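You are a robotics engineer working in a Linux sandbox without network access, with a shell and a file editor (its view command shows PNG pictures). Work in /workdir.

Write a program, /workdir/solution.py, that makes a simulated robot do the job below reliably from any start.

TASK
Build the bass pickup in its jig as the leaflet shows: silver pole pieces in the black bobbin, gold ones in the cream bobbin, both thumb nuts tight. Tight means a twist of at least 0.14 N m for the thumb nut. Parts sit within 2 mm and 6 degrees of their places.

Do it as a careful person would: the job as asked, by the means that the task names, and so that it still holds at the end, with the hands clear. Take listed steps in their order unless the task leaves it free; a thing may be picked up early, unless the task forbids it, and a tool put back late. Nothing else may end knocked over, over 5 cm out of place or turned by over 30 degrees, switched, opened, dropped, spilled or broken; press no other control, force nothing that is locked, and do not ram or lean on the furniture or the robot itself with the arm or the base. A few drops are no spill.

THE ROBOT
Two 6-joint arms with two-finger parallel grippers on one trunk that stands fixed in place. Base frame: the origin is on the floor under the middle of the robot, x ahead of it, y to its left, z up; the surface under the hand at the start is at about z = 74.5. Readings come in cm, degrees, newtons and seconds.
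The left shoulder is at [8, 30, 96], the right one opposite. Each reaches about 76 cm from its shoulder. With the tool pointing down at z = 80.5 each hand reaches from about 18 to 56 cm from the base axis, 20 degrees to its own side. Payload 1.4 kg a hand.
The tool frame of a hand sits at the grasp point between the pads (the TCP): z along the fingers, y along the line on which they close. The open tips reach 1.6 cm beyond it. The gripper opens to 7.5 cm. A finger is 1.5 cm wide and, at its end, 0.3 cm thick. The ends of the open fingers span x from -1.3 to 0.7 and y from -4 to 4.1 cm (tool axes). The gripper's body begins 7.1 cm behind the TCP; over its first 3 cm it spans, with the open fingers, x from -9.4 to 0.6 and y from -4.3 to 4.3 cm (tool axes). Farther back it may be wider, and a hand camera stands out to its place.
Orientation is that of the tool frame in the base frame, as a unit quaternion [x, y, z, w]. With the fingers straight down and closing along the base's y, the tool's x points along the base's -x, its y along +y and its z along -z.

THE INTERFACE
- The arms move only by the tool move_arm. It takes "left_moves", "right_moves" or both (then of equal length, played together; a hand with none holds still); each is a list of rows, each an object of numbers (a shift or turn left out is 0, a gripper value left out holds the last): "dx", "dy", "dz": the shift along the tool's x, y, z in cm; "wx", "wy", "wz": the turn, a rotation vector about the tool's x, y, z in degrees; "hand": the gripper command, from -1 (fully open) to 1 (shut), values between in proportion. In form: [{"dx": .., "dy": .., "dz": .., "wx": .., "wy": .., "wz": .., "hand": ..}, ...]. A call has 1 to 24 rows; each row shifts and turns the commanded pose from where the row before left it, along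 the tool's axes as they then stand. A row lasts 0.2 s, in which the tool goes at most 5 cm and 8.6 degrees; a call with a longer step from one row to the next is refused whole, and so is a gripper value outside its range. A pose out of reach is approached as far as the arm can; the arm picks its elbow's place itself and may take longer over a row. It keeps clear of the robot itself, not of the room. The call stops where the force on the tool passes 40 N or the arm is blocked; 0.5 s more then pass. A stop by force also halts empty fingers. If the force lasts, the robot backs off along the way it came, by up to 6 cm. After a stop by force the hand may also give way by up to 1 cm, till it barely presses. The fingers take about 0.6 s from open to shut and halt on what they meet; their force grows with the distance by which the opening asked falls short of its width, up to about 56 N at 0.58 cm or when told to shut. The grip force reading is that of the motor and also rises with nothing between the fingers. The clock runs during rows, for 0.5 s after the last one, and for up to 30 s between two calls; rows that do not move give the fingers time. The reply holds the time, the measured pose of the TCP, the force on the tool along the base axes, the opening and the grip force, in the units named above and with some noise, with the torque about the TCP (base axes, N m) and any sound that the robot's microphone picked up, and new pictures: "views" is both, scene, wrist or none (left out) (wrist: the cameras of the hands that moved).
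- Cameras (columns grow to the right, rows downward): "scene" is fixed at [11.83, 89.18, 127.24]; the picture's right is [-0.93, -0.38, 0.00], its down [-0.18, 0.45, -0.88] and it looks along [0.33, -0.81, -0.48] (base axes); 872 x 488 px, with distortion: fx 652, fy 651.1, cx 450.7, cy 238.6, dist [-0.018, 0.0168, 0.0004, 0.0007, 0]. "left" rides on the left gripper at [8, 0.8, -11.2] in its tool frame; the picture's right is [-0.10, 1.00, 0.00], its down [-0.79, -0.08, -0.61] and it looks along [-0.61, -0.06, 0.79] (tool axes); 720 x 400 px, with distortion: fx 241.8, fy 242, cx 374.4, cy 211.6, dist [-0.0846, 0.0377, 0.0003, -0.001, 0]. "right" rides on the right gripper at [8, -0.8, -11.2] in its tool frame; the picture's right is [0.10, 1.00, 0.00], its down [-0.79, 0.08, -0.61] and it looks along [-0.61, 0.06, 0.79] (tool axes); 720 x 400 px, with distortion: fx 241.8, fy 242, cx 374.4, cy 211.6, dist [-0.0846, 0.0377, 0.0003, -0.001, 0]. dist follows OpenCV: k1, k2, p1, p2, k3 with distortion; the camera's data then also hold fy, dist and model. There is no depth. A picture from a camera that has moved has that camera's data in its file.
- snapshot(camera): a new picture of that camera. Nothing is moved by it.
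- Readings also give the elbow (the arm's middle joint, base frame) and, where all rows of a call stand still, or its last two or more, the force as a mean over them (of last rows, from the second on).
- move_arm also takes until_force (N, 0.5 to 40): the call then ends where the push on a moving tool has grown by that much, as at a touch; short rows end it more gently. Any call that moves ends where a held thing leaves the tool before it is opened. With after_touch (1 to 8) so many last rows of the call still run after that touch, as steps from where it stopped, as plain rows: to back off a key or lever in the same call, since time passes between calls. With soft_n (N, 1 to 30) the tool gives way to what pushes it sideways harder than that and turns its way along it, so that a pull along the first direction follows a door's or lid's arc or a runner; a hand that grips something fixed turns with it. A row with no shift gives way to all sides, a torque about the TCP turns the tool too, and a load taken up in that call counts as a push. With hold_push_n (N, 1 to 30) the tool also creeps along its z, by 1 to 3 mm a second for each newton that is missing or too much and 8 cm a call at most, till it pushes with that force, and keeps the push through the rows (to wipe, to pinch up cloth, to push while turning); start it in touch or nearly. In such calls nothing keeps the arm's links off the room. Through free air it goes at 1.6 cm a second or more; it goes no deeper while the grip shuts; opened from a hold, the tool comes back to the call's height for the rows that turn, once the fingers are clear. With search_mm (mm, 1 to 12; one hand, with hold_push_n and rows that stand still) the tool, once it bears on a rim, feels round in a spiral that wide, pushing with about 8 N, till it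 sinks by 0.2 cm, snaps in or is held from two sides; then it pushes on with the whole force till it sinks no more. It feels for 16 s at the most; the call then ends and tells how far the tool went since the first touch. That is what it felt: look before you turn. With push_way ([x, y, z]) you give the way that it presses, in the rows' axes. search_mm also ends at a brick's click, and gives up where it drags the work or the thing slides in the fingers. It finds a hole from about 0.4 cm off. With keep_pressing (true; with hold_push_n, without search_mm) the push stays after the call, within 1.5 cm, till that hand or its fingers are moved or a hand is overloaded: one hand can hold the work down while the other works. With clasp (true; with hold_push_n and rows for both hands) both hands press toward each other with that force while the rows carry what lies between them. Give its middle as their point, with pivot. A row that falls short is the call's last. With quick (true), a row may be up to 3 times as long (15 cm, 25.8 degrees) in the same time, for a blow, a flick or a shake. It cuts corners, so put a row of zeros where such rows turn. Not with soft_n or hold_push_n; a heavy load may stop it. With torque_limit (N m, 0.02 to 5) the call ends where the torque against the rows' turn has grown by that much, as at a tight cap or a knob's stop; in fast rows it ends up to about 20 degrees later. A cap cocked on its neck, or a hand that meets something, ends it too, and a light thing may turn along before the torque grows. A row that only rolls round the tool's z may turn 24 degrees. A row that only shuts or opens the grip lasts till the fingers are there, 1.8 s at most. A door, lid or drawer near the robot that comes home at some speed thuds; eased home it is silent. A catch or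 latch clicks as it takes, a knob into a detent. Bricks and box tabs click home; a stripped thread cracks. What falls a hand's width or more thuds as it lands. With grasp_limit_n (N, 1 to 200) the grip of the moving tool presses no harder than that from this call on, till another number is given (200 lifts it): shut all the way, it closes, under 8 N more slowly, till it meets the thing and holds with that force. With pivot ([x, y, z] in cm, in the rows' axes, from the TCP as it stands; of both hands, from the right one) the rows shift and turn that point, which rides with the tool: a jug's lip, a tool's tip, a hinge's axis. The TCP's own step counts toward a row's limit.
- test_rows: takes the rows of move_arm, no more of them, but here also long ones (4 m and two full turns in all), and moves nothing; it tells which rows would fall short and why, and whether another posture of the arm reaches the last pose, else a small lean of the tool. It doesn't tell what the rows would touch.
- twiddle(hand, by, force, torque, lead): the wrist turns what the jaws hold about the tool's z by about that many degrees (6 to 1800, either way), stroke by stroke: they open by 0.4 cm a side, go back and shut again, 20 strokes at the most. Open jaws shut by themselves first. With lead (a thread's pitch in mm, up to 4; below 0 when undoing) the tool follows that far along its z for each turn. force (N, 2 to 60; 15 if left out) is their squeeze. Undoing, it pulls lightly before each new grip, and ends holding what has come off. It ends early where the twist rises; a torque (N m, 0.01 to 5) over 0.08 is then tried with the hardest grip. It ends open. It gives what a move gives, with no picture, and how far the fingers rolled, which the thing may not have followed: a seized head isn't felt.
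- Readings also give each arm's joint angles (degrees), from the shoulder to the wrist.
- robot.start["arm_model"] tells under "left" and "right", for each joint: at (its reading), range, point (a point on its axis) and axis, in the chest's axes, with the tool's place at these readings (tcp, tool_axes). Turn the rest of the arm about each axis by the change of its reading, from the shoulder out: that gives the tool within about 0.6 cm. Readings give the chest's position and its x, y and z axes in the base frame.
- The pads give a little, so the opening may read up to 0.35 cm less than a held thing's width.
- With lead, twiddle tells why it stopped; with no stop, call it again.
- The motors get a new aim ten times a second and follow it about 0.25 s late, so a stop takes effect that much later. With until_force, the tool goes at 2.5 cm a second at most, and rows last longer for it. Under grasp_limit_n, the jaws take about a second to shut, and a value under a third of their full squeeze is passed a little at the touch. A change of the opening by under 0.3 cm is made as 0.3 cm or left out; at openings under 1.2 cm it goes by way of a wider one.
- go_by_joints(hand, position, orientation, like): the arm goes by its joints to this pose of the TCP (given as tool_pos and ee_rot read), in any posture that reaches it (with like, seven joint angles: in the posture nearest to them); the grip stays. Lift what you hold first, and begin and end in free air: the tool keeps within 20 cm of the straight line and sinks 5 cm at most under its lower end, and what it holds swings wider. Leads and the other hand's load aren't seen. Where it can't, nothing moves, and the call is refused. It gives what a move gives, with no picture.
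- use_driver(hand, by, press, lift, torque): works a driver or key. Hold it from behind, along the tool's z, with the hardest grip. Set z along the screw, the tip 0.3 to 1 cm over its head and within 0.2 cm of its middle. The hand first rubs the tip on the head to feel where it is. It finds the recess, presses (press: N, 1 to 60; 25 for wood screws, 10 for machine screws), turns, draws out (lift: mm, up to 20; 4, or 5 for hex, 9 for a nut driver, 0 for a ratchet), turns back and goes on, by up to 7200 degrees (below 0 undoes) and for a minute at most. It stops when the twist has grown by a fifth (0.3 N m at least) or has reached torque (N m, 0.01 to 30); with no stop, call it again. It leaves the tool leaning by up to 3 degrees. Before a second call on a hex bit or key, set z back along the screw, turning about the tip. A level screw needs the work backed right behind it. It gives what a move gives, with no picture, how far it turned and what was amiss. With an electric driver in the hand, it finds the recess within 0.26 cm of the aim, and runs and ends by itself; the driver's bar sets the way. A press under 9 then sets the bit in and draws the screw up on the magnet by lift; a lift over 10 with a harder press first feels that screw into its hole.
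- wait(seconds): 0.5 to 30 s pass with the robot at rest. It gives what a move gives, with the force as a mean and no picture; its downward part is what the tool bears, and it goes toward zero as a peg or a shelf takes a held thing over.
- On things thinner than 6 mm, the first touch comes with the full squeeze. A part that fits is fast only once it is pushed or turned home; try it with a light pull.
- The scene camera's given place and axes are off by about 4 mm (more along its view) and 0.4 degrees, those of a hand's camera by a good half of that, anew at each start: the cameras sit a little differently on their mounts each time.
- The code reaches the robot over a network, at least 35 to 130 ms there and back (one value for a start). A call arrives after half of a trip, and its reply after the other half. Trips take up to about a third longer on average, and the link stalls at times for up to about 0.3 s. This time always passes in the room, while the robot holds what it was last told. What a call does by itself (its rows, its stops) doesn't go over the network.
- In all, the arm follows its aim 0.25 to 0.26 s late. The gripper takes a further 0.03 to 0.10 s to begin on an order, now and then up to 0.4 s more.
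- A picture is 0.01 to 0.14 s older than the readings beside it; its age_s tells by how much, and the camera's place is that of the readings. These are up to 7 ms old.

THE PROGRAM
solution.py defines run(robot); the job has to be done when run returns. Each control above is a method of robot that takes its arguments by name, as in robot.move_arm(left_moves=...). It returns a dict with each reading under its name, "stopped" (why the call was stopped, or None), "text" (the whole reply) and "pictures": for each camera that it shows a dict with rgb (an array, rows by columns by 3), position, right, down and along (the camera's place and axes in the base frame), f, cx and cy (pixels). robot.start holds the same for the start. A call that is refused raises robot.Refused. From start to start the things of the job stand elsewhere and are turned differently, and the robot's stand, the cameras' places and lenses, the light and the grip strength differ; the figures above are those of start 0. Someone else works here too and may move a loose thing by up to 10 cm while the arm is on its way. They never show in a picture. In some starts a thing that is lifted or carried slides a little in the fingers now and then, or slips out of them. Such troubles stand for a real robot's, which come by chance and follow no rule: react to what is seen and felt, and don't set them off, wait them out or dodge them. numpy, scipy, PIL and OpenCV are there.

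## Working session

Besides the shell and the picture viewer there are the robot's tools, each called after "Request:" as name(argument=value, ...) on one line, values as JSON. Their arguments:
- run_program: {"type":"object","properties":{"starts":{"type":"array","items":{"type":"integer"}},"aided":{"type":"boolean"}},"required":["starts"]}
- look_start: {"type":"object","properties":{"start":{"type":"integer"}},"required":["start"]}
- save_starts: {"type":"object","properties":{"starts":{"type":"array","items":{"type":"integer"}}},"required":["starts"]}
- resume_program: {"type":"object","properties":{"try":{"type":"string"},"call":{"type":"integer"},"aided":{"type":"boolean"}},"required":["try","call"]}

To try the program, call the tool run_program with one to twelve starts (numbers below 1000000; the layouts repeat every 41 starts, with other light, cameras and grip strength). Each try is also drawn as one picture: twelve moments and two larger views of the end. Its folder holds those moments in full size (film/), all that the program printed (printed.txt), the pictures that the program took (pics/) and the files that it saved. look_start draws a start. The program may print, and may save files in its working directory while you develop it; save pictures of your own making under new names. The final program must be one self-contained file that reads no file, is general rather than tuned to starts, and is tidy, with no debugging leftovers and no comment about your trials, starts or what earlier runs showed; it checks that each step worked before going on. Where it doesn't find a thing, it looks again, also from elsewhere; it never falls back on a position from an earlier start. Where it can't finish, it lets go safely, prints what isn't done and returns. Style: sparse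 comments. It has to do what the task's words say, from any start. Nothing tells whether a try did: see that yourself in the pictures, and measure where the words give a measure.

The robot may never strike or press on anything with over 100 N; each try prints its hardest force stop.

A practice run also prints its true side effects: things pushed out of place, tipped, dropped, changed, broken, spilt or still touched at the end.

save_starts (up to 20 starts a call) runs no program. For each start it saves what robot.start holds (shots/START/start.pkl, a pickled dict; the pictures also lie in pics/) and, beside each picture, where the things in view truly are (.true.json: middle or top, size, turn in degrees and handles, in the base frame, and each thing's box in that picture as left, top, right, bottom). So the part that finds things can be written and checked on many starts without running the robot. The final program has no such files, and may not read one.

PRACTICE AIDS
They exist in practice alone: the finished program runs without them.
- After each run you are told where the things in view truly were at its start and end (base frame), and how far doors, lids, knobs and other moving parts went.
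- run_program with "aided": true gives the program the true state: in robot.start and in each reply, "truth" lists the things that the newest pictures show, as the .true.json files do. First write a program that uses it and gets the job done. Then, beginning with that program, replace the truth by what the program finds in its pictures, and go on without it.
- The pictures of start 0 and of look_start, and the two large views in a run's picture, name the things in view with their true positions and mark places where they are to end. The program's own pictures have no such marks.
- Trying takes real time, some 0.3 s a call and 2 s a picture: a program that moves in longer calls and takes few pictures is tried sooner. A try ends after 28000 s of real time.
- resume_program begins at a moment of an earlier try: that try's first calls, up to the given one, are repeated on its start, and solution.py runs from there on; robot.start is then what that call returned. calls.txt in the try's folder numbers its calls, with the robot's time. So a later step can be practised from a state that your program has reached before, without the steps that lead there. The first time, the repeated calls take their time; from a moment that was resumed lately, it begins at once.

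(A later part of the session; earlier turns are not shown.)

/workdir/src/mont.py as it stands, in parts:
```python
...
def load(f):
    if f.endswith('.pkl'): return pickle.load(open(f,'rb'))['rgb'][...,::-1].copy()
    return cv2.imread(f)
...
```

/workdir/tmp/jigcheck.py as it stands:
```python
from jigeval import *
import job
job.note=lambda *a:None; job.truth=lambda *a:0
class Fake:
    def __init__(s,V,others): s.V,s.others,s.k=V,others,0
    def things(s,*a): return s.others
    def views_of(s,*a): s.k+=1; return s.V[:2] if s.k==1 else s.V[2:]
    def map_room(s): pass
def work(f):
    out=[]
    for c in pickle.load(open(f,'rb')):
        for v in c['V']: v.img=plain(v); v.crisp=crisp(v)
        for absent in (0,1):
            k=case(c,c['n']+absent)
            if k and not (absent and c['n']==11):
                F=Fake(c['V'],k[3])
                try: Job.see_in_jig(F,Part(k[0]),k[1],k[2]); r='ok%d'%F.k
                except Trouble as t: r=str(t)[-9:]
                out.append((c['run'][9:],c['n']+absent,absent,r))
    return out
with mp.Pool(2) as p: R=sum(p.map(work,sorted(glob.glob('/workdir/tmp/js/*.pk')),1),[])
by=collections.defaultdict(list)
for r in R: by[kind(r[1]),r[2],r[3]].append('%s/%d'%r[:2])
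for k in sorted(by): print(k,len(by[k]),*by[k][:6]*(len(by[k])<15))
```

```bash
cd /workdir/tmp; python -c "
import cv2,numpy as np
a=np.float32([[[-20,100.6,300]]]); print(cv2.addWeighted(a,1.,a,0.,0,dtype=cv2.CV_8U))"; time python jigcheck.py; time python offcheck.py
```

```text
[[[  0 101 255]]]
('black', 0, 'ok1') 58
('black', 0, 'ok2') 7 110/1 85/1 85/1 104/1 336/1 1036/1
('black', 1, 'its place') 27
('black', 1, 'ok2') 2 236/1 260/1
('black', 1, 't was put') 34
('cover', 0, 'ok1') 57
('cover', 1, 'ok2') 1 119/10
('cover', 1, 't was put') 57
('cream', 0, 'ok1') 63
('gold', 0, 'ok1') 248
('gold', 1, 't was put') 252
('nut', 0, 'ok1') 165
('nut', 0, 'ok2') 1 230/11
('nut', 1, 't was put') 57
('silver', 0, 'ok1') 236
('silver', 0, 'ok2') 2 230/8 1029/6
('silver', 1, 'its place') 1 394/7
('silver', 1, 't was put') 240
56 0 BAD place; 59 0 BAD place; 59 0 BAD place; 59 0 BAD place; 64 1 BAD place; 110 2 good ok2; 110 3 good ok1; 85 1 good ok1; 104 5 good ok1; 130 4 good ok1; 189 0 BAD place; 189 0 BAD place; 230 0 BAD place; 233 0 BAD place; 252 0 BAD place; 328 10 BAD place; 329 0 BAD place; 329 0 BAD place; 329 0 BAD place; 330 1 BAD place; 330 1 BAD s put; 336 1 BAD place; 343 1 BAD place; 343 1 BAD place; 343 1 BAD place; 343 1 BAD place; 1029 1 BAD place; 394 0 BAD place; 1036 1 good ok2; 1036 1 good ok2; 1036 3 good ok1; 1036 5 good ok1; 110 1 good ok1; 110 3 good ok1; 314 10 good ok1; real	2m17.221s
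user	4m26.769s
sys	0m2.789s

real	0m47.901s
user	0m46.786s
sys	0m1.261s
```

```bash
cd /workdir; cp solution.py old/solution_092.py; cp -r src old/src_092; df -h /workdir | tail -1; free -m
```

```text
/dev/vda        252G   42G   40G  52% /
               total        used        free      shared  buff/cache   available
Mem:            3984         367        2525          13        1383        3617
Swap:              0           0           0
```

Request:
run_program(starts=[1048,1049,1050,1051,1052,1053,1054,1055,1056,1057,1058,1059])

```text
start 1048: the program ran to its end; ended at 1763 s after 1204 calls; force stops 0; side effects: none; picture: runs/092_start1048/film.png
truly, at the start (base frame, cm): wound bobbin middle [48.0, 37.0, 75.9], turned 94.0 degrees; pole piece middle [50.4, 21.7, 76.5], turned -156.0 degrees; pole piece middle [46.7, -21.2, 76.5], turned 156.0 degrees; pole piece middle [42.7, 27.4, 75.6], turned -21.0 degrees; pole piece middle [50.5, 13.0, 76.5], turned -146.0 degrees; wound bobbin middle [75.0, 8.4, 75.1], turned 87.0 degrees; pole piece middle [40.9, -2.7, 75.6], turned -8.0 degrees; pole piece middle [49.8, -3.6, 76.5], turned -85.0 degrees; pole piece middle [46.8, -16.5, 76.5], turned -73.0 degrees; pole piece middle [50.5, 9.3, 76.5], turned 17.0 degrees; bass pickup cover middle [67.1, -16.8, 76.4], turned -112.0 degrees; thumb nut middle [51.3, 0.4, 76.5], turned -127.0 degrees; thumb nut middle [58.8, -13.3, 76.5], turned -162.0 degrees; pickup baseplate middle [59.5, 5.0, 78.2], turned -90.0 degrees; pickup kit board middle [59.5, 5.0, 76.1], turned -90.0 degrees
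truly, at the end (base frame, cm): wound bobbin middle [58.4, 5.0, 78.3], turned 89.0 degrees; pole piece middle [58.4, 5.9, 78.8], turned 99.0 degrees; pole piece middle [58.4, 4.1, 78.8], turned 102.0 degrees; pole piece middle [58.5, 7.8, 78.8], turned -125.0 degrees; pole piece middle [58.3, 2.1, 78.8], turned 132.0 degrees; pole piece middle [60.8, 2.1, 78.8], turned 73.0 degrees; pole piece middle [60.8, 5.9, 78.8], turned -47.0 degrees; pole piece middle [60.8, 4.0, 78.8], turned -58.0 degrees; pole piece middle [60.8, 7.8, 78.8], turned 90.0 degrees; bass pickup cover middle [59.6, 5.1, 78.7], turned -91.0 degrees; thumb nut middle [59.5, -1.1, 79.5], turned 136.0 degrees; thumb nut middle [59.6, 11.1, 79.5], turned 69.0 degrees
truly, parts that move: piano seventh octave b key slides from 0 (shut) to 10 (open) mm: -0 at the start, -0 to -0 on the way, -0 at the end; piano eighth octave c key slides from 0 (shut) to 10 (open) mm: -0 at the start, -0 to -0 on the way, -0 at the end
Trying again: stopped in row 7 (right hand): the held thing left the tool; the commanded pose is now the measured one
The pickup is built and both thumb nuts are tight.

start 1049: the program ran to its end; ended at 2005 s after 1574 calls; force stops 0; side effects: none; picture: runs/092_start1049/film.png
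truly, at the start (base frame, cm): wound bobbin middle [36.8, 21.3, 75.1], turned 86.0 degrees; pole piece middle [51.4, 39.0, 75.6], turned -77.0 degrees; pole piece middle [54.0, -4.5, 76.5], turned -84.0 degrees; pole piece middle [49.7, 16.6, 76.5], turned -8.0 degrees; pole piece middle [49.8, 10.7, 76.5], turned -16.0 degrees; wound bobbin middle [71.9, 14.0, 76.0], turned 141.0 degrees; pole piece middle [46.2, -20.3, 76.5], turned 92.0 degrees; pole piece middle [50.0, -2.6, 76.5], turned 124.0 degrees; pole piece middle [45.0, -12.5, 75.6], turned -5.0 degrees; pole piece middle [49.6, 13.3, 76.5], turned -124.0 degrees; bass pickup cover middle [67.0, -15.0, 76.4], turned -95.0 degrees; thumb nut middle [47.7, -28.1, 75.5], turned -98.0 degrees; thumb nut middle [59.0, -19.9, 76.5], turned 24.0 degrees; pickup baseplate middle [59.5, 5.0, 78.2], turned -90.0 degrees; pickup kit board middle [59.5, 5.0, 76.1], turned -90.0 degrees
truly, at the end (base frame, cm): wound bobbin middle [58.3, 4.9, 78.3], turned 89.0 degrees; pole piece middle [58.3, 5.9, 78.8], turned -102.0 degrees; pole piece middle [58.4, 7.8, 78.8], turned -102.0 degrees; pole piece middle [58.3, 2.1, 78.8], turned -114.0 degrees; pole piece middle [58.3, 4.0, 78.8], turned -125.0 degrees; pole piece middle [60.7, 5.9, 78.8], turned 91.0 degrees; pole piece middle [60.7, 7.8, 78.8], turned -147.0 degrees; pole piece middle [60.7, 2.0, 78.8], turned 33.0 degrees; pole piece middle [60.7, 4.0, 78.8], turned -57.0 degrees; bass pickup cover middle [59.4, 5.0, 78.7], turned -91.0 degrees; thumb nut middle [59.4, -1.2, 79.5], turned 27.0 degrees; thumb nut middle [59.6, 11.0, 79.5], turned 85.0 degrees
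truly, parts that move: piano eighth octave c key slides from 0 (shut) to 10 (open) mm: -0 at the start, -0 to -0 on the way, -0 at the end
Trying again: the pole will not go on
Trying again: the pole will not go on
The pickup is built and both thumb nuts are tight.

start 1050: the program ran to its end; ended at 2142 s after 1569 calls; force stops 0; side effects: none; picture: runs/092_start1050/film.png
truly, at the start (base frame, cm): wound bobbin middle [51.5, 35.0, 75.1], turned 38.0 degrees; pole piece middle [53.1, 20.7, 76.5], turned 93.0 degrees; pole piece middle [49.8, -7.1, 75.0], turned -87.0 degrees; pole piece middle [50.1, 20.8, 75.6], turned -61.0 degrees; pole piece middle [43.9, 24.8, 75.6], turned -94.0 degrees; wound bobbin middle [72.7, 9.8, 76.0], turned 47.0 degrees; pole piece middle [52.2, -31.8, 75.6], turned 51.0 degrees; pole piece middle [50.1, -20.7, 75.6], turned 165.0 degrees; pole piece middle [49.8, -10.9, 75.0], turned -88.0 degrees; pole piece middle [51.7, 6.4, 76.5], turned -154.0 degrees; bass pickup cover middle [70.4, -16.2, 76.4], turned 93.0 degrees; thumb nut middle [64.4, -22.8, 76.5], turned 98.0 degrees; thumb nut middle [64.0, -27.4, 76.5], turned -128.0 degrees; pickup baseplate middle [64.5, 0.0, 78.2], turned -90.0 degrees; pickup kit board middle [64.5, 0.0, 76.1], turned -90.0 degrees
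truly, at the end (base frame, cm): pole piece middle [63.3, -2.9, 78.8], turned 92.0 degrees; pole piece middle [63.4, 0.9, 78.8], turned 167.0 degrees; pole piece middle [63.3, -1.0, 78.8], turned 8.0 degrees; pole piece middle [63.4, 2.8, 78.8], turned -31.0 degrees; pole piece middle [65.7, -1.0, 78.8], turned 152.0 degrees; pole piece middle [65.7, -2.9, 78.8], turned -108.0 degrees; pole piece middle [65.7, 0.9, 78.8], turned -42.0 degrees; pole piece middle [65.7, 2.8, 78.8], turned -122.0 degrees; bass pickup cover middle [64.4, 0.0, 78.7], turned 89.0 degrees; thumb nut middle [64.4, -6.2, 79.5], turned 77.0 degrees; thumb nut middle [64.6, 6.0, 79.5], turned -147.0 degrees
truly, parts that move: piano eighth octave c key slides from 0 (shut) to 10 (open) mm: -0 at the start, -0 to -0 on the way, -0 at the end
Trying again: the bobbin is not where it was
Trying again: the pole is of the other colour
Trying again: the pole is of the other colour
Trying again: the pole is of the other colour
Trying again: the nut is not where it was
Trying again: stopped in row 6 (right hand): the held thing left the tool; the commanded pose is now the measured one
The pickup is built and both thumb nuts are tight.

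start 1051: the program ran to its end; ended at 1679 s after 1163 calls; force stops 0; side effects: none; picture: runs/092_start1051/film.png
truly, at the start (base frame, cm): wound bobbin middle [33.5, 23.5, 75.1], turned 46.0 degrees; pole piece middle [56.1, 9.3, 76.5], turned -147.0 degrees; pole piece middle [45.6, -29.3, 76.5], turned 37.0 degrees; pole piece middle [44.0, 17.3, 76.5], turned 139.0 degrees; pole piece middle [42.0, 8.7, 76.5], turned 136.0 degrees; wound bobbin middle [64.4, 6.4, 76.0], turned 62.0 degrees; pole piece middle [39.7, -15.8, 75.0], turned -91.0 degrees; pole piece middle [44.2, -13.3, 76.5], turned -60.0 degrees; pole piece middle [44.6, -24.5, 76.5], turned 8.0 degrees; pole piece middle [42.6, 6.0, 76.5], turned -12.0 degrees; bass pickup cover middle [63.3, -15.4, 76.4], turned -27.0 degrees; thumb nut middle [52.0, -15.7, 76.4], turned 8.0 degrees; thumb nut middle [44.4, -5.6, 76.5], turned 85.0 degrees; pickup baseplate middle [54.5, 0.0, 78.2], turned -90.0 degrees; pickup kit board middle [54.5, 0.0, 76.1], turned -90.0 degrees
truly, at the end (base frame, cm): wound bobbin middle [53.3, -0.1, 78.3], turned -91.0 degrees; pole piece middle [53.3, 2.8, 78.8], turned 78.0 degrees; pole piece middle [53.3, 0.9, 78.8], turned -5.0 degrees; pole piece middle [53.2, -1.0, 78.8], turned 170.0 degrees; pole piece middle [53.2, -2.9, 78.8], turned 123.0 degrees; pole piece middle [55.5, -2.9, 78.8], turned 52.0 degrees; pole piece middle [55.6, 0.8, 78.8], turned -35.0 degrees; pole piece middle [55.6, -1.0, 78.8], turned -43.0 degrees; pole piece middle [55.7, 2.8, 78.8], turned -93.0 degrees; bass pickup cover middle [54.4, 0.0, 78.7], turned -91.0 degrees; thumb nut middle [54.5, 6.0, 79.5], turned -159.0 degrees; thumb nut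 middle [54.3, -6.2, 79.5], turned 165.0 degrees; yellow band t-shirt middle [56.2, 50.8, 78.0], its own corners (two of the hem, then the upper outer ends) [[60.4, 53.4, 74.6], [56.5, 49.7, 74.6], [44.9, 53.5, 74.6], [53.2, 54.4, 74.6]], the middle of its top edge [53.0, 52.9, 80.3], 16% lying open
truly, parts that move: piano eighth octave c key slides from 0 (shut) to 10 (open) mm: -0 at the start, -0 to -0 on the way, -0 at the end; piano seventh octave b key slides from 0 (shut) to 10 (open) mm: -0 at the start, -0 to -0 on the way, -0 at the end; piano seventh octave a key slides from 0 (shut) to 10 (open) mm: -0 at the start, -0 to -0 on the way, -0 at the end
Trying again: the bobbin is not where it was
Trying again: stopped in row 3 (left hand): the held thing left the tool; the commanded pose is now the measured one
The pickup is built and both thumb nuts are tight.

start 1052: the program ran to its end; ended at 1455 s after 1041 calls; force stops 0; side effects: none; picture: runs/092_start1052/film.png
truly, at the start (base frame, cm): wound bobbin middle [45.9, 35.0, 75.6], turned -94.0 degrees; pole piece middle [36.2, 14.2, 75.6], turned -165.0 degrees; pole piece middle [45.7, -19.6, 76.5], turned 149.0 degrees; pole piece middle [46.7, 7.1, 76.5], turned -155.0 degrees; pole piece middle [41.3, 12.0, 76.5], turned 66.0 degrees; wound bobbin middle [65.7, -0.9, 76.0], turned -6.0 degrees; pole piece middle [44.9, -30.5, 76.5], turned 11.0 degrees; pole piece middle [47.3, -8.0, 76.5], turned 19.0 degrees; pole piece middle [38.3, -8.1, 75.6], turned -72.0 degrees; pole piece middle [39.8, 5.3, 75.0], turned -92.0 degrees; bass pickup cover middle [63.6, -18.0, 76.4], turned 58.0 degrees; thumb nut middle [46.4, -0.7, 76.5], turned 99.0 degrees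; thumb nut middle [52.0, -9.8, 76.5], turned -3.0 degrees; pickup baseplate middle [54.5, 0.0, 78.2], turned -90.0 degrees; pickup kit board middle [54.5, 0.0, 76.1], turned -90.0 degrees
truly, at the end (base frame, cm): pole piece middle [53.3, 0.9, 78.8], turned -129.0 degrees; pole piece middle [53.4, 2.8, 78.8], turned 116.0 degrees; pole piece middle [53.3, -1.0, 78.8], turned 179.0 degrees; pole piece middle [53.3, -2.9, 78.8], turned 57.0 degrees; pole piece middle [55.6, -1.0, 78.8], turned -29.0 degrees; pole piece middle [55.7, 2.8, 78.8], turned 54.0 degrees; pole piece middle [55.7, 0.9, 78.8], turned -136.0 degrees; pole piece middle [55.6, -2.9, 78.8], turned -148.0 degrees; bass pickup cover middle [54.4, 0.0, 78.7], turned 89.0 degrees; thumb nut middle [54.4, -6.2, 79.5], turned 118.0 degrees; thumb nut middle [54.5, 6.0, 79.5], turned 53.0 degrees
truly, parts that move: piano eighth octave c key slides from 0 (shut) to 10 (open) mm: -0 at the start, -0 to -0 on the way, -0 at the end; piano seventh octave e key slides from 0 (shut) to 10 (open) mm: -0 at the start, -0 to -0 on the way, -0 at the end; piano seventh octave d sharp key slides from 0 (shut) to 10 (open) mm: -0 at the start, -0 to -0 on the way, -0 at the end; piano seventh octave b key slides from 0 (shut) to 10 (open) mm: -0 at the start, -0 to -0 on the way, -0 at the end; piano seventh octave a key slides from 0 (shut) to 10 (open) mm: -0 at the start, -0 to -0 on the way, -0 at the end
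Trying again: the pole sits badly in the hand
The pickup is built and both thumb nuts are tight.

start 1053: the program ran to its end; ended at 1399 s after 948 calls; force stops 0; side effects: none; picture: runs/092_start1053/film.png
truly, at the start (base frame, cm): wound bobbin middle [37.6, -7.2, 75.1], turned -81.0 degrees; pole piece middle [40.6, -20.1, 76.5], turned -37.0 degrees; pole piece middle [20.4, -41.4, 76.5], turned 2.0 degrees; pole piece middle [68.6, -6.0, 75.6], turned 18.0 degrees; pole piece middle [52.3, -13.0, 76.5], turned -113.0 degrees; wound bobbin middle [68.4, -30.5, 75.1], turned 47.0 degrees; pole piece middle [24.7, -38.6, 76.5], turned 104.0 degrees; pole piece middle [35.0, -30.3, 76.5], turned 139.0 degrees; pole piece middle [31.9, -29.8, 76.5], turned -2.0 degrees; pole piece middle [34.9, -14.8, 75.6], turned 103.0 degrees; bass pickup cover middle [41.7, -45.8, 76.4], turned 129.0 degrees; thumb nut middle [30.7, -45.7, 76.5], turned 66.0 degrees; thumb nut middle [38.3, -27.3, 76.5], turned 107.0 degrees; pickup baseplate middle [45.6, -31.5, 78.2], turned -135.0 degrees; pickup kit board middle [45.6, -31.5, 76.1], turned -135.0 degrees
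truly, at the end (base frame, cm): wound bobbin middle [44.8, -30.7, 78.3], turned -136.0 degrees; pole piece middle [42.7, -32.7, 78.8], turned 12.0 degrees; pole piece middle [44.1, -31.4, 78.8], turned 130.0 degrees; pole piece middle [45.5, -30.1, 78.8], turned -94.0 degrees; pole piece middle [46.8, -28.7, 78.8], turned -94.0 degrees; wound bobbin middle [46.4, -32.4, 78.3], turned 44.0 degrees; pole piece middle [48.5, -30.4, 78.8], turned 123.0 degrees; pole piece middle [44.4, -34.4, 78.8], turned 159.0 degrees; pole piece middle [45.8, -33.0, 78.8], turned 156.0 degrees; pole piece middle [47.1, -31.7, 78.8], turned 124.0 degrees; bass pickup cover middle [45.6, -31.5, 78.7], turned -136.0 degrees; thumb nut middle [49.9, -27.3, 79.5], turned 96.0 degrees; thumb nut middle [41.2, -35.8, 79.5], turned 117.0 degrees; pickup baseplate middle [45.6, -31.5, 78.2], turned -136.0 degrees; pickup kit board middle [45.6, -31.5, 76.1], turned -135.0 degrees; pickup leaflet middle [66.2, -51.5, 87.8], turned -137.0 degrees
truly, parts that move: piano eighth octave c key slides from 0 (shut) to 10 (open) mm: -0 at the start, -0 to -0 on the way, -0 at the end; piano seventh octave a key slides from 0 (shut) to 10 (open) mm: -0 at the start, -0 to -0 on the way, -0 at the end; piano seventh octave b key slides from 0 (shut) to 10 (open) mm: -0 at the start, -0 to -0 on the way, -0 at the end
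The pickup is built and both thumb nuts are tight.

start 1054: the program ran to its end; ended at 2597 s after 1070 calls; force stops 0; side effects: none; picture: runs/092_start1054/film.png
truly, at the start (base frame, cm): wound bobbin middle [46.1, 8.1, 75.1], turned 24.0 degrees; pole piece middle [59.0, 28.6, 75.6], turned 162.0 degrees; pole piece middle [42.2, -17.3, 75.6], turned -63.0 degrees; pole piece middle [54.6, 30.3, 75.6], turned 48.0 degrees; pole piece middle [54.6, 4.1, 76.5], turned 154.0 degrees; wound bobbin middle [78.8, 12.7, 75.8], turned -97.0 degrees; pole piece middle [49.8, -35.9, 75.0], turned -79.0 degrees; pole piece middle [52.3, -11.3, 76.5], turned 49.0 degrees; pole piece middle [40.8, -12.6, 75.6], turned -131.0 degrees; pole piece middle [51.1, 22.8, 76.5], turned 21.0 degrees; bass pickup cover middle [76.4, -22.5, 76.4], turned -72.0 degrees; thumb nut middle [64.3, -26.7, 76.5], turned 76.0 degrees; thumb nut middle [53.9, -5.5, 76.5], turned -39.0 degrees; pickup baseplate middle [64.5, -5.0, 78.2], turned -90.0 degrees; pickup kit board middle [64.5, -5.0, 76.1], turned -90.0 degrees
truly, at the end (base frame, cm): wound bobbin middle [46.1, 8.1, 75.1], turned 24.0 degrees; pole piece middle [59.0, 28.6, 75.6], turned 162.0 degrees; pole piece middle [42.2, -17.3, 75.6], turned -63.0 degrees; pole piece middle [54.6, 30.3, 75.6], turned 48.0 degrees; pole piece middle [54.6, 4.1, 76.5], turned 154.0 degrees; wound bobbin middle [80.5, 20.0, 75.1], turned -107.0 degrees; pole piece middle [49.8, -35.9, 75.0], turned -79.0 degrees; pole piece middle [52.3, -11.3, 76.5], turned 49.0 degrees; pole piece middle [40.8, -12.6, 75.6], turned -131.0 degrees; pole piece middle [51.1, 22.8, 76.5], turned 21.0 degrees; bass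 pickup cover middle [76.4, -22.5, 76.4], turned -72.0 degrees; thumb nut middle [64.3, -26.7, 76.5], turned 76.0 degrees; thumb nut middle [53.9, -5.5, 76.5], turned -39.0 degrees
truly, parts that move: piano eighth octave c key slides from 0 (shut) to 10 (open) mm: -0 at the start, -0 to -0 on the way, -0 at the end
Trying again: the bobbin is out of the hands' reach
Trying again: the bobbin is out of the hands' reach
Trying again: the bobbin cannot be taken the right way
Trying again: the bobbin cannot be taken the right way
Trying again: the bobbin cannot be taken the right way
Trying again: the bobbin cannot be taken the right way
Trying again: the bobbin cannot be taken the right way
Trying again: the bobbin is out of the hands' reach
Trying again: the bobbin is out of the hands' reach
Trying again: the bobbin is out of the hands' reach
Trying again: the bobbin is out of the hands' reach
Trying again: the bobbin is out of the hands' reach
Trying again: the bobbin is out of the hands' reach
Trying again: the bobbin is out of the hands' reach
Not done: cream bobbin, black bobbin, gold pole 1, gold pole 2, gold pole 3, gold pole 4, silver pole 1, silver pole 2, silver pole 3, silver pole 4, cover, thumb nut 1, thumb nut 2

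start 1055: the program ran to its end; ended at 1706 s after 1229 calls; force stops 0; side effects: none; picture: runs/092_start1055/film.png
truly, at the start (base frame, cm): wound bobbin middle [33.5, 26.1, 75.7], turned -125.0 degrees; pole piece middle [38.5, 45.6, 76.5], turned 27.0 degrees; pole piece middle [43.0, 6.7, 76.5], turned -25.0 degrees; pole piece middle [38.6, 49.7, 75.6], turned -53.0 degrees; pole piece middle [45.7, 28.4, 76.5], turned -85.0 degrees; wound bobbin middle [53.6, 24.8, 76.0], turned 3.0 degrees; pole piece middle [29.6, 6.6, 75.6], turned 69.0 degrees; pole piece middle [25.8, 6.3, 75.6], turned 19.0 degrees; pole piece middle [37.2, 3.1, 76.5], turned -17.0 degrees; pole piece middle [31.2, 35.5, 75.6], turned -38.0 degrees; bass pickup cover middle [58.7, 8.6, 76.4], turned 100.0 degrees; thumb nut middle [38.5, -19.9, 75.6], turned 30.0 degrees; thumb nut middle [40.2, 15.9, 76.5], turned -50.0 degrees; pickup baseplate middle [49.5, 15.0, 78.2], turned -90.0 degrees; pickup kit board middle [49.5, 15.0, 76.1], turned -90.0 degrees; yellow band t-shirt middle [51.2, 65.8, 78.0], its own corners (two of the hem, then the upper outer ends) [[55.4, 68.4, 74.6], [51.5, 64.7, 74.6], [39.9, 68.5, 74.6], [48.2, 69.4, 74.6]], the middle of its top edge [48.1, 67.9, 80.3], 16% lying open
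truly, at the end (base frame, cm): wound bobbin middle [48.3, 15.0, 78.3], turned -91.0 degrees; pole piece middle [48.3, 14.0, 78.8], turned -80.0 degrees; pole piece middle [48.3, 15.9, 78.8], turned 55.0 degrees; pole piece middle [48.4, 17.8, 78.8], turned 78.0 degrees; pole piece middle [48.3, 12.1, 78.8], turned 79.0 degrees; wound bobbin middle [50.7, 14.9, 78.3], turned -91.0 degrees; pole piece middle [50.7, 12.1, 78.8], turned 145.0 degrees; pole piece middle [50.7, 15.9, 78.8], turned 81.0 degrees; pole piece middle [50.7, 14.0, 78.8], turned -146.0 degrees; pole piece middle [50.8, 17.8, 78.8], turned 78.0 degrees; bass pickup cover middle [49.6, 15.0, 78.7], turned 89.0 degrees; thumb nut middle [49.4, 8.8, 79.5], turned 99.0 degrees; thumb nut middle [49.6, 21.0, 79.5], turned 56.0 degrees; yellow band t-shirt middle [51.2, 65.8, 78.0], its own corners (two of the hem, then the upper outer ends) [[55.4, 68.4, 74.6], [51.5, 64.7, 74.6], [39.9, 68.5, 74.6], [48.2, 69.4, 74.6]], the middle of its top edge [48.1, 67.9, 80.3], 16% lying open; pickup baseplate middle [49.5, 14.9, 78.2], turned -91.0 degrees
truly, parts that move: piano eighth octave c key slides from 0 (shut) to 10 (open) mm: -0 at the start, -0 to -0 on the way, -0 at the end; piano seventh octave b key slides from 0 (shut) to 10 (open) mm: -0 at the start, -0 to -0 on the way, -0 at the end; piano seventh octave a key slides from 0 (shut) to 10 (open) mm: -0 at the start, -0 to -0 on the way, -0 at the end
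Trying again: the pole will not go on
The pickup is built and both thumb nuts are tight.

start 1056: the program ran to its end; ended at 2139 s after 1682 calls; force stops 0; side effects: none; picture: runs/092_start1056/film.png
truly, at the start (base frame, cm): wound bobbin middle [33.8, 23.3, 75.6], turned 85.0 degrees; pole piece middle [47.1, 14.0, 76.5], turned -11.0 degrees; pole piece middle [41.2, -10.4, 76.5], turned 160.0 degrees; pole piece middle [40.6, 23.8, 76.5], turned -71.0 degrees; pole piece middle [36.4, 40.0, 75.6], turned -82.0 degrees; wound bobbin middle [58.1, 10.3, 76.0], turned 140.0 degrees; pole piece middle [36.5, -6.0, 76.5], turned 22.0 degrees; pole piece middle [33.7, -1.9, 75.6], turned -16.0 degrees; pole piece middle [38.2, -23.4, 76.5], turned -139.0 degrees; pole piece middle [44.0, 39.5, 75.6], turned 107.0 degrees; bass pickup cover middle [55.9, -9.7, 76.4], turned -8.0 degrees; thumb nut middle [45.4, -24.6, 76.5], turned 47.0 degrees; thumb nut middle [42.0, 0.1, 76.5], turned -111.0 degrees; pickup baseplate middle [49.5, 5.0, 78.2], turned -90.0 degrees; yellow band t-shirt middle [51.2, 55.8, 78.0], its own corners (two of the hem, then the upper outer ends) [[55.4, 58.4, 74.6], [51.5, 54.7, 74.6], [39.9, 58.5, 74.6], [48.2, 59.4, 74.6]], the middle of its top edge [48.0, 57.9, 80.3], 16% lying open; pickup kit board middle [49.5, 5.0, 76.1], turned -90.0 degrees
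truly, at the end (base frame, cm): wound bobbin middle [48.4, 5.0, 78.3], turned -91.0 degrees; pole piece middle [48.4, 5.9, 78.8], turned -28.0 degrees; pole piece middle [48.4, 7.8, 78.8], turned -103.0 degrees; pole piece middle [48.3, 2.1, 78.8], turned 1.0 degrees; pole piece middle [48.3, 4.0, 78.8], turned -134.0 degrees; wound bobbin middle [50.7, 5.0, 78.3], turned 90.0 degrees; pole piece middle [50.7, 5.9, 78.8], turned -138.0 degrees; pole piece middle [50.8, 7.8, 78.8], turned 145.0 degrees; pole piece middle [50.7, 4.0, 78.8], turned 169.0 degrees; pole piece middle [50.7, 2.1, 78.8], turned 11.0 degrees; bass pickup cover middle [49.5, 5.1, 78.7], turned -91.0 degrees; thumb nut middle [49.6, 11.1, 79.5], turned 63.0 degrees; thumb nut middle [49.5, -1.1, 79.5], turned 57.0 degrees; yellow band t-shirt middle [51.2, 55.8, 78.0], its own corners (two of the hem, then the upper outer ends) [[55.4, 58.4, 74.6], [51.5, 54.7, 74.6], [39.9, 58.5, 74.6], [48.2, 59.4, 74.6]], the middle of its top edge [48.0, 57.9, 80.3], 16% lying open
truly, parts that move: piano eighth octave c key slides from 0 (shut) to 10 (open) mm: -0 at the start, -0 to -0 on the way, -0 at the end
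Trying again: stopped in row 3 (left hand): the held thing left the tool; the commanded pose is now the measured one
Trying again: the pole will not go on
Trying again: the pole will not go on
Trying again: the arm fell short
Trying again: the pole sits badly in the hand
The pickup is built and both thumb nuts are tight.

start 1057: the program ran to its end; ended at 1534 s after 1072 calls; force stops 0; side effects: none; picture: runs/092_start1057/film.png
truly, at the start (base frame, cm): wound bobbin middle [36.5, 33.6, 76.0], turned 90.0 degrees; pole piece middle [45.7, 43.4, 75.6], turned 8.0 degrees; pole piece middle [35.0, -2.6, 75.6], turned 96.0 degrees; pole piece middle [50.4, 22.9, 76.5], turned -79.0 degrees; pole piece middle [39.3, 19.4, 76.5], turned 32.0 degrees; wound bobbin middle [64.7, 23.1, 75.1], turned -88.0 degrees; pole piece middle [41.9, 2.9, 76.5], turned 125.0 degrees; pole piece middle [41.4, -15.2, 76.5], turned 176.0 degrees; pole piece middle [38.1, -13.8, 76.5], turned -142.0 degrees; pole piece middle [40.4, 22.4, 76.5], turned 30.0 degrees; bass pickup cover middle [54.4, -10.0, 76.4], turned -32.0 degrees; thumb nut middle [31.3, 8.8, 75.6], turned 1.0 degrees; thumb nut middle [39.4, -23.3, 75.6], turned -160.0 degrees; pickup baseplate middle [49.5, 10.0, 78.2], turned -90.0 degrees; pickup kit board middle [49.5, 10.0, 76.1], turned -90.0 degrees; yellow band t-shirt middle [51.2, 60.8, 78.0], its own corners (two of the hem, then the upper outer ends) [[55.4, 63.4, 74.6], [51.5, 59.7, 74.6], [39.9, 63.5, 74.6], [48.2, 64.4, 74.6]], the middle of its top edge [48.1, 62.9, 80.3], 16% lying open
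truly, at the end (base frame, cm): wound bobbin middle [48.3, 10.0, 78.3], turned 89.0 degrees; pole piece middle [48.4, 12.8, 78.8], turned -80.0 degrees; pole piece middle [48.3, 10.9, 78.8], turned 10.0 degrees; pole piece middle [48.3, 7.1, 78.8], turned -96.0 degrees; pole piece middle [48.3, 9.0, 78.8], turned -35.0 degrees; wound bobbin middle [50.7, 9.9, 78.3], turned -91.0 degrees; pole piece middle [50.7, 7.1, 78.8], turned -79.0 degrees; pole piece middle [50.6, 9.0, 78.8], turned 145.0 degrees; pole piece middle [50.7, 12.8, 78.8], turned 123.0 degrees; pole piece middle [50.7, 10.9, 78.8], turned -125.0 degrees; bass pickup cover middle [49.5, 10.0, 78.7], turned -91.0 degrees; thumb nut middle [49.4, 3.9, 79.5], turned -144.0 degrees; thumb nut middle [49.6, 16.1, 79.5], turned 37.0 degrees; yellow band t-shirt middle [51.2, 60.8, 78.0], its own corners (two of the hem, then the upper outer ends) [[55.4, 63.4, 74.6], [51.5, 59.7, 74.6], [39.9, 63.5, 74.6], [48.2, 64.4, 74.6]], the middle of its top edge [48.1, 62.9, 80.3], 16% lying open
truly, parts that move: piano eighth octave c key slides from 0 (shut) to 10 (open) mm: -0 at the start, -0 to -0 on the way, -0 at the end
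The pickup is built and both thumb nuts are tight.

start 1058: the program ran to its end; ended at 1765 s after 1293 calls; force stops 0; side effects: none; picture: runs/092_start1058/film.png
truly, at the start (base frame, cm): wound bobbin middle [46.7, 7.6, 76.0], turned 24.0 degrees; pole piece middle [49.4, 29.1, 76.5], turned 80.0 degrees; pole piece middle [37.6, -19.7, 75.6], turned 108.0 degrees; pole piece middle [46.8, 18.4, 76.5], turned 21.0 degrees; pole piece middle [42.0, 19.4, 75.6], turned -164.0 degrees; wound bobbin middle [74.2, 13.3, 75.7], turned 84.0 degrees; pole piece middle [48.5, -16.1, 76.5], turned 175.0 degrees; pole piece middle [48.5, -12.8, 76.5], turned 62.0 degrees; pole piece middle [45.9, -32.0, 75.6], turned -79.0 degrees; pole piece middle [48.9, 21.0, 76.5], turned 112.0 degrees; bass pickup cover middle [71.9, -4.9, 76.4], turned -102.0 degrees; thumb nut middle [45.4, -2.6, 75.8], turned 123.0 degrees; thumb nut middle [48.2, 0.1, 76.5], turned -89.0 degrees; pickup baseplate middle [59.5, 0.0, 78.2], turned -90.0 degrees; pickup kit board middle [59.5, 0.0, 76.1], turned -90.0 degrees
truly, at the end (base frame, cm): pole piece middle [58.3, -2.9, 78.8], turned 69.0 degrees; pole piece middle [58.3, 0.9, 78.8], turned 123.0 degrees; pole piece middle [58.3, -1.0, 78.8], turned 92.0 degrees; pole piece middle [58.3, 2.8, 78.8], turned -170.0 degrees; pole piece middle [60.7, 2.8, 78.8], turned -170.0 degrees; pole piece middle [60.6, 0.9, 78.8], turned 78.0 degrees; pole piece middle [60.6, -1.0, 78.8], turned 49.0 degrees; pole piece middle [60.6, -2.9, 78.8], turned 123.0 degrees; bass pickup cover middle [59.5, 0.0, 78.7], turned 89.0 degrees; thumb nut middle [59.5, 6.0, 79.5], turned -83.0 degrees; thumb nut middle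 [59.4, -6.2, 79.5], turned 115.0 degrees; yellow band t-shirt middle [61.2, 50.8, 78.0], its own corners (two of the hem, then the upper outer ends) [[65.4, 53.4, 74.6], [61.5, 49.7, 74.6], [49.9, 53.5, 74.6], [58.2, 54.4, 74.6]], the middle of its top edge [58.0, 52.9, 80.3], 16% lying open
truly, parts that move: piano eighth octave c key slides from 0 (shut) to 10 (open) mm: -0 at the start, -0 to -0 on the way, -0 at the end; piano seventh octave b key slides from 0 (shut) to 10 (open) mm: -0 at the start, -0 to -0 on the way, -0 at the end; piano seventh octave a key slides from 0 (shut) to 10 (open) mm: -0 at the start, -0 to -0 on the way, -0 at the end
Trying again: the bobbin cannot be reached
The pickup is built and both thumb nuts are tight.

start 1059: the program ran to its end; ended at 1411 s after 960 calls; force stops 0; side effects: none; picture: runs/092_start1059/film.png
truly, at the start (base frame, cm): wound bobbin middle [44.3, -20.4, 76.0], turned 126.0 degrees; pole piece middle [51.3, -19.4, 76.5], turned 2.0 degrees; pole piece middle [25.9, -28.5, 75.6], turned 53.0 degrees; pole piece middle [66.6, -6.7, 75.6], turned 70.0 degrees; pole piece middle [56.9, -11.0, 76.5], turned 24.0 degrees; wound bobbin middle [60.8, -40.9, 76.0], turned 84.0 degrees; pole piece middle [22.2, -44.5, 76.5], turned -163.0 degrees; pole piece middle [31.8, -37.5, 76.5], turned -111.0 degrees; pole piece middle [29.6, -40.2, 76.5], turned 28.0 degrees; pole piece middle [63.8, -1.2, 75.6], turned 86.0 degrees; bass pickup cover middle [40.6, -57.6, 76.4], turned -58.0 degrees; thumb nut middle [35.3, -28.4, 75.8], turned 164.0 degrees; thumb nut middle [32.0, -51.8, 76.9], turned -135.0 degrees; pickup baseplate middle [49.1, -35.0, 78.2], turned -135.0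 degrees; pickup kit board middle [49.1, -35.0, 76.1], turned -135.0 degrees; pickup leaflet middle [69.3, -55.1, 87.8], turned -135.0 degrees
truly, at the end (base frame, cm): wound bobbin middle [48.3, -34.2, 78.3], turned 44.0 degrees; pole piece middle [49.1, -33.5, 78.8], turned -125.0 degrees; pole piece middle [46.3, -36.1, 78.8], turned 132.0 degrees; pole piece middle [50.4, -32.2, 78.8], turned -35.0 degrees; pole piece middle [47.7, -34.8, 78.8], turned -32.0 degrees; wound bobbin middle [50.0, -35.9, 78.3], turned 44.0 degrees; pole piece middle [50.7, -35.2, 78.8], turned 0.0 degrees; bass pickup cover middle [49.2, -35.0, 78.7], turned -136.0 degrees; thumb nut middle [53.5, -30.8, 79.5], turned 68.0 degrees; thumb nut middle [44.8, -39.3, 79.5], turned 152.0 degrees; pickup baseplate middle [49.2, -35.0, 78.2], turned -136.0 degrees; pickup kit board middle [49.1, -35.0, 76.1], turned -136.0 degrees
truly, parts that move: piano eighth octave c key slides from 0 (shut) to 10 (open) mm: -0 at the start, -0 to -0 on the way, -0 at the end; piano seventh octave a key slides from 0 (shut) to 10 (open) mm: -0 at the start, -0 to -0 on the way, -0 at the end; piano seventh octave b key slides from 0 (shut) to 10 (open) mm: -0 at the start, -0 to -0 on the way, -0 at the end
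The pickup is built and both thumb nuts are tight.
```

```bash
cd /workdir; ls runs/092_start1059 runs/092_start1059/film; ls runs/092_start1059/pics | tail -8; python - <<'E'
import glob,cv2,numpy as np
tiles=[]
for s in range(1048,1060):
    f=sorted(glob.glob(f'runs/092_start{s}/pics/*.png')+glob.glob(f'runs/092_start{s}/pics/*.jpg'),key=lambda x:int(x.split('/')[-1].split('_')[0]))
    print(s,len(f),f[-1] if f else None)
E
```

```text
runs/092_start1059:
calls.txt
film
film.png
pics
printed.txt
solution.py

runs/092_start1059/film:
00_0s.png
01_35s.png
02_101s.png
03_171s.png
04_240s.png
05_339s.png
06_473s.png
07_655s.png
08_854s.png
09_1053s.png
10_1230s.png
11_1411s.png
909_right.json
909_right.png
933_right.json
933_right.png
958_right.json
958_right.png
987_right.json
987_right.png
1048 276 runs/092_start1048/pics/1263_left.png
1049 353 runs/092_start1049/pics/1637_left.png
1050 361 runs/092_start1050/pics/1632_left.png
1051 285 runs/092_start1051/pics/1221_left.png
1052 251 runs/092_start1052/pics/1098_left.png
1053 238 runs/092_start1053/pics/1004_right.png
1054 358 runs/092_start1054/pics/1128_left.png
1055 313 runs/092_start1055/pics/1289_left.png
1056 399 runs/092_start1056/pics/1745_left.png
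1057 255 runs/092_start1057/pics/1130_left.png
1058 294 runs/092_start1058/pics/1352_left.png
1059 231 runs/092_start1059/pics/1017_right.png
```

View /workdir/runs/092_start1059/film.png

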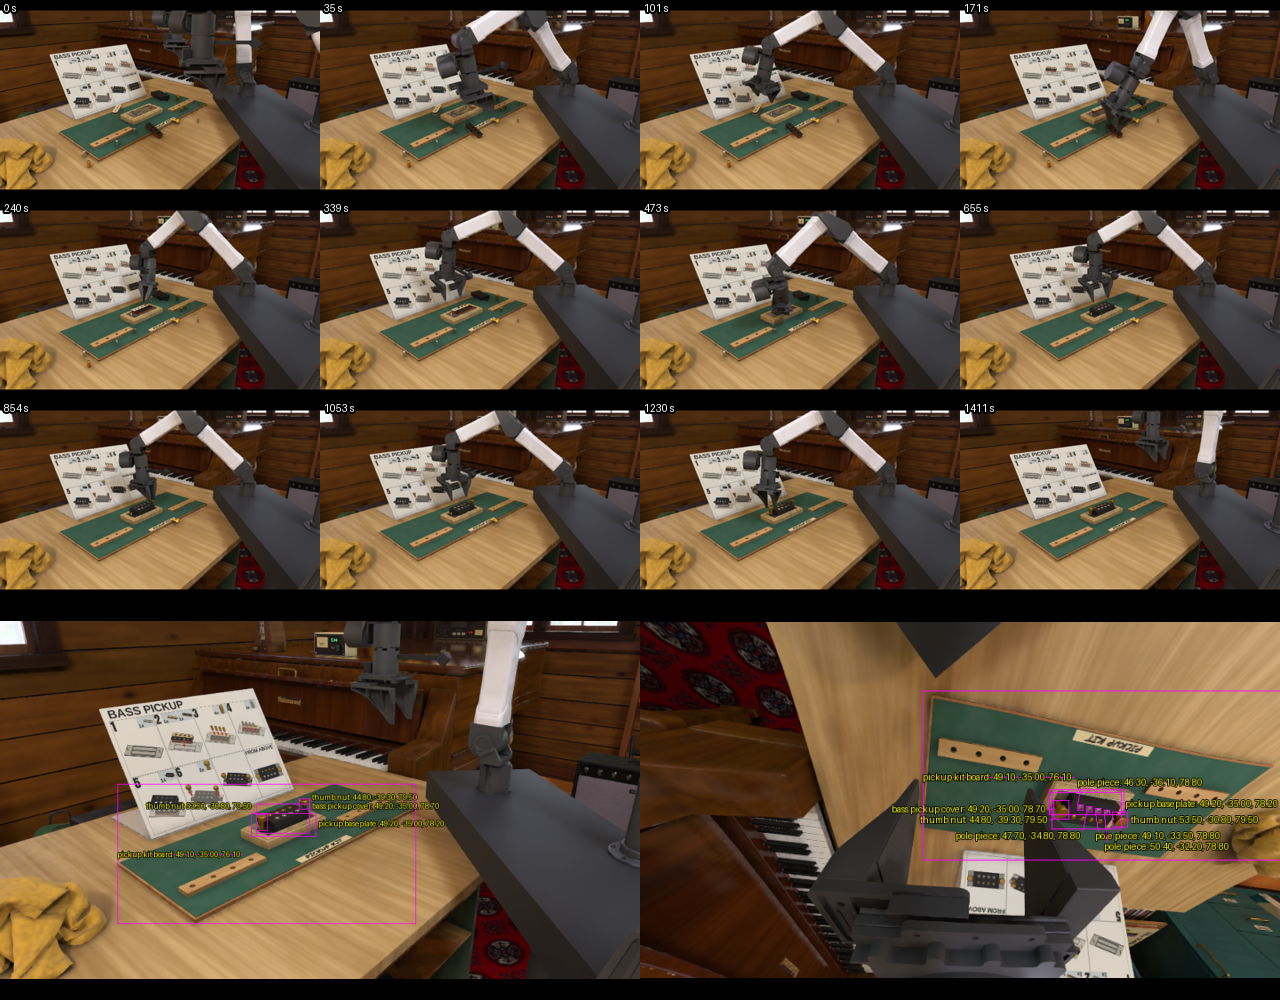

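View /workdir/runs/092_start1054/film.png

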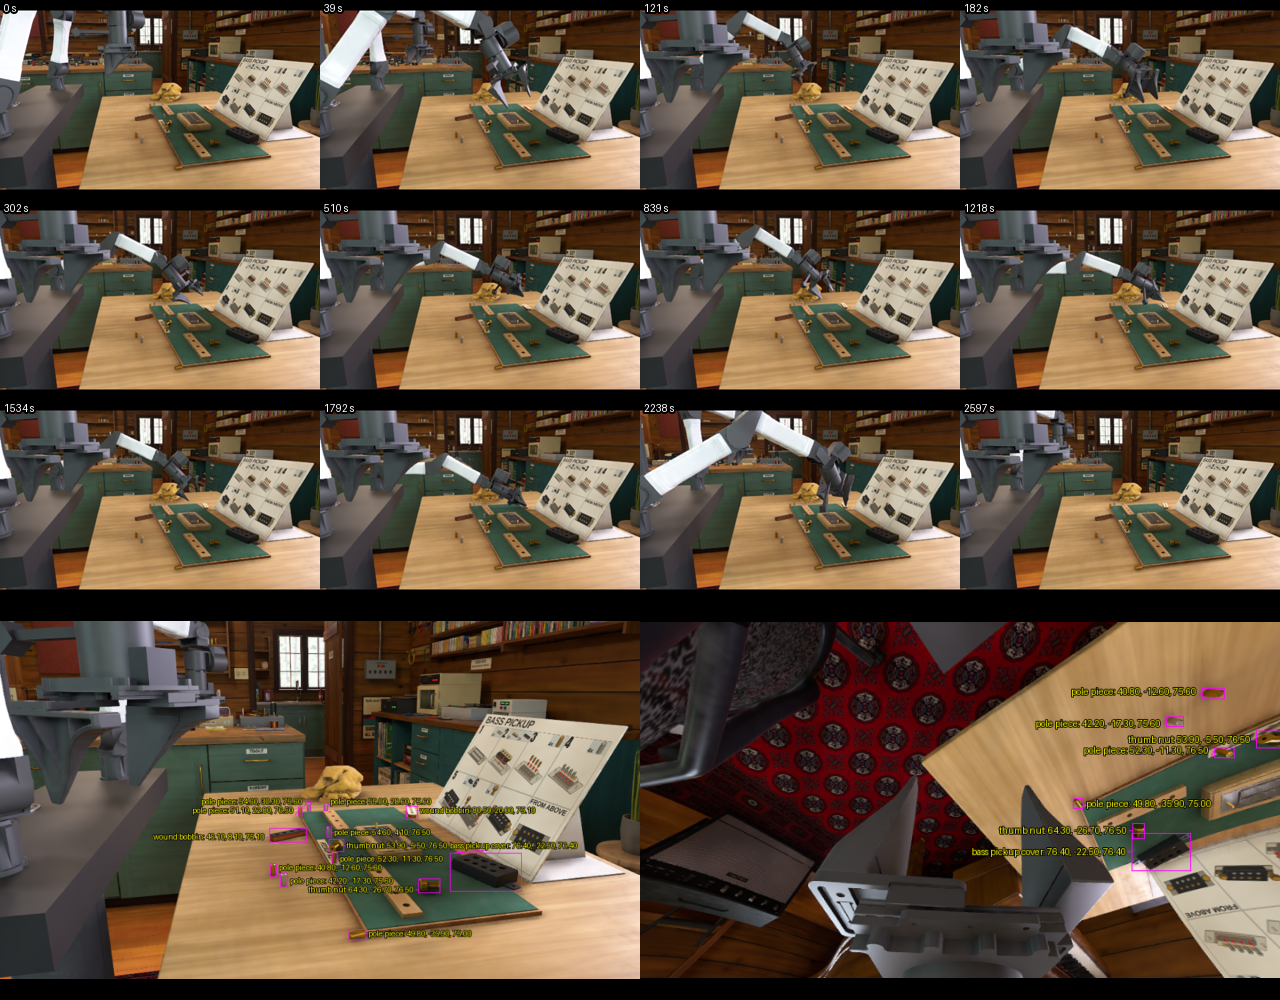

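```bash
cd /workdir; python - <<'E'
import glob,cv2,json,numpy as np
C={1048:(59.5,5),1049:(59.5,5),1050:(64.5,0),1051:(54.5,0),1052:(54.5,0),1053:(45.6,-31.5),1054:(64.5,-5),1055:(49.5,15),1056:(49.5,5),1057:(49.5,10),1058:(59.5,0),1059:(49.1,-35)}
tiles=[]
for s in range(1048,1060):
    f=sorted(glob.glob(f'runs/092_start{s}/pics/*.png'),key=lambda x:int(x.split('/')[-1].split('_')[0]))[-2]
    j=json.load(open(f[:-3]+'json')); j=j.get('camera',j) if isinstance(j.get('camera'),dict) else j
    P=np.array([*C[s],79.5])-j['position']; x,y,z=(P@j[k] for k in ('right','down','along'))
    u,v=j['cx']+j['f']*x/z,j['cy']+j['f']*y/z; k=400/(j['f']*19/z)
    t=cv2.warpAffine(cv2.imread(f),np.float32([[k,0,200-k*u],[0,k,150-k*v]]),(400,300),flags=cv2.INTER_CUBIC)
    t=np.uint8(255*(t/255.)**.7); cv2.putText(t,str(s),(5,20),0,.7,(255,255,255),2); tiles.append(t)
cv2.imwrite('tmp/ends092.png',np.vstack([np.hstack(tiles[i:i+4]) for i in (0,4,8)]))
E
```

```text
(no output)
```

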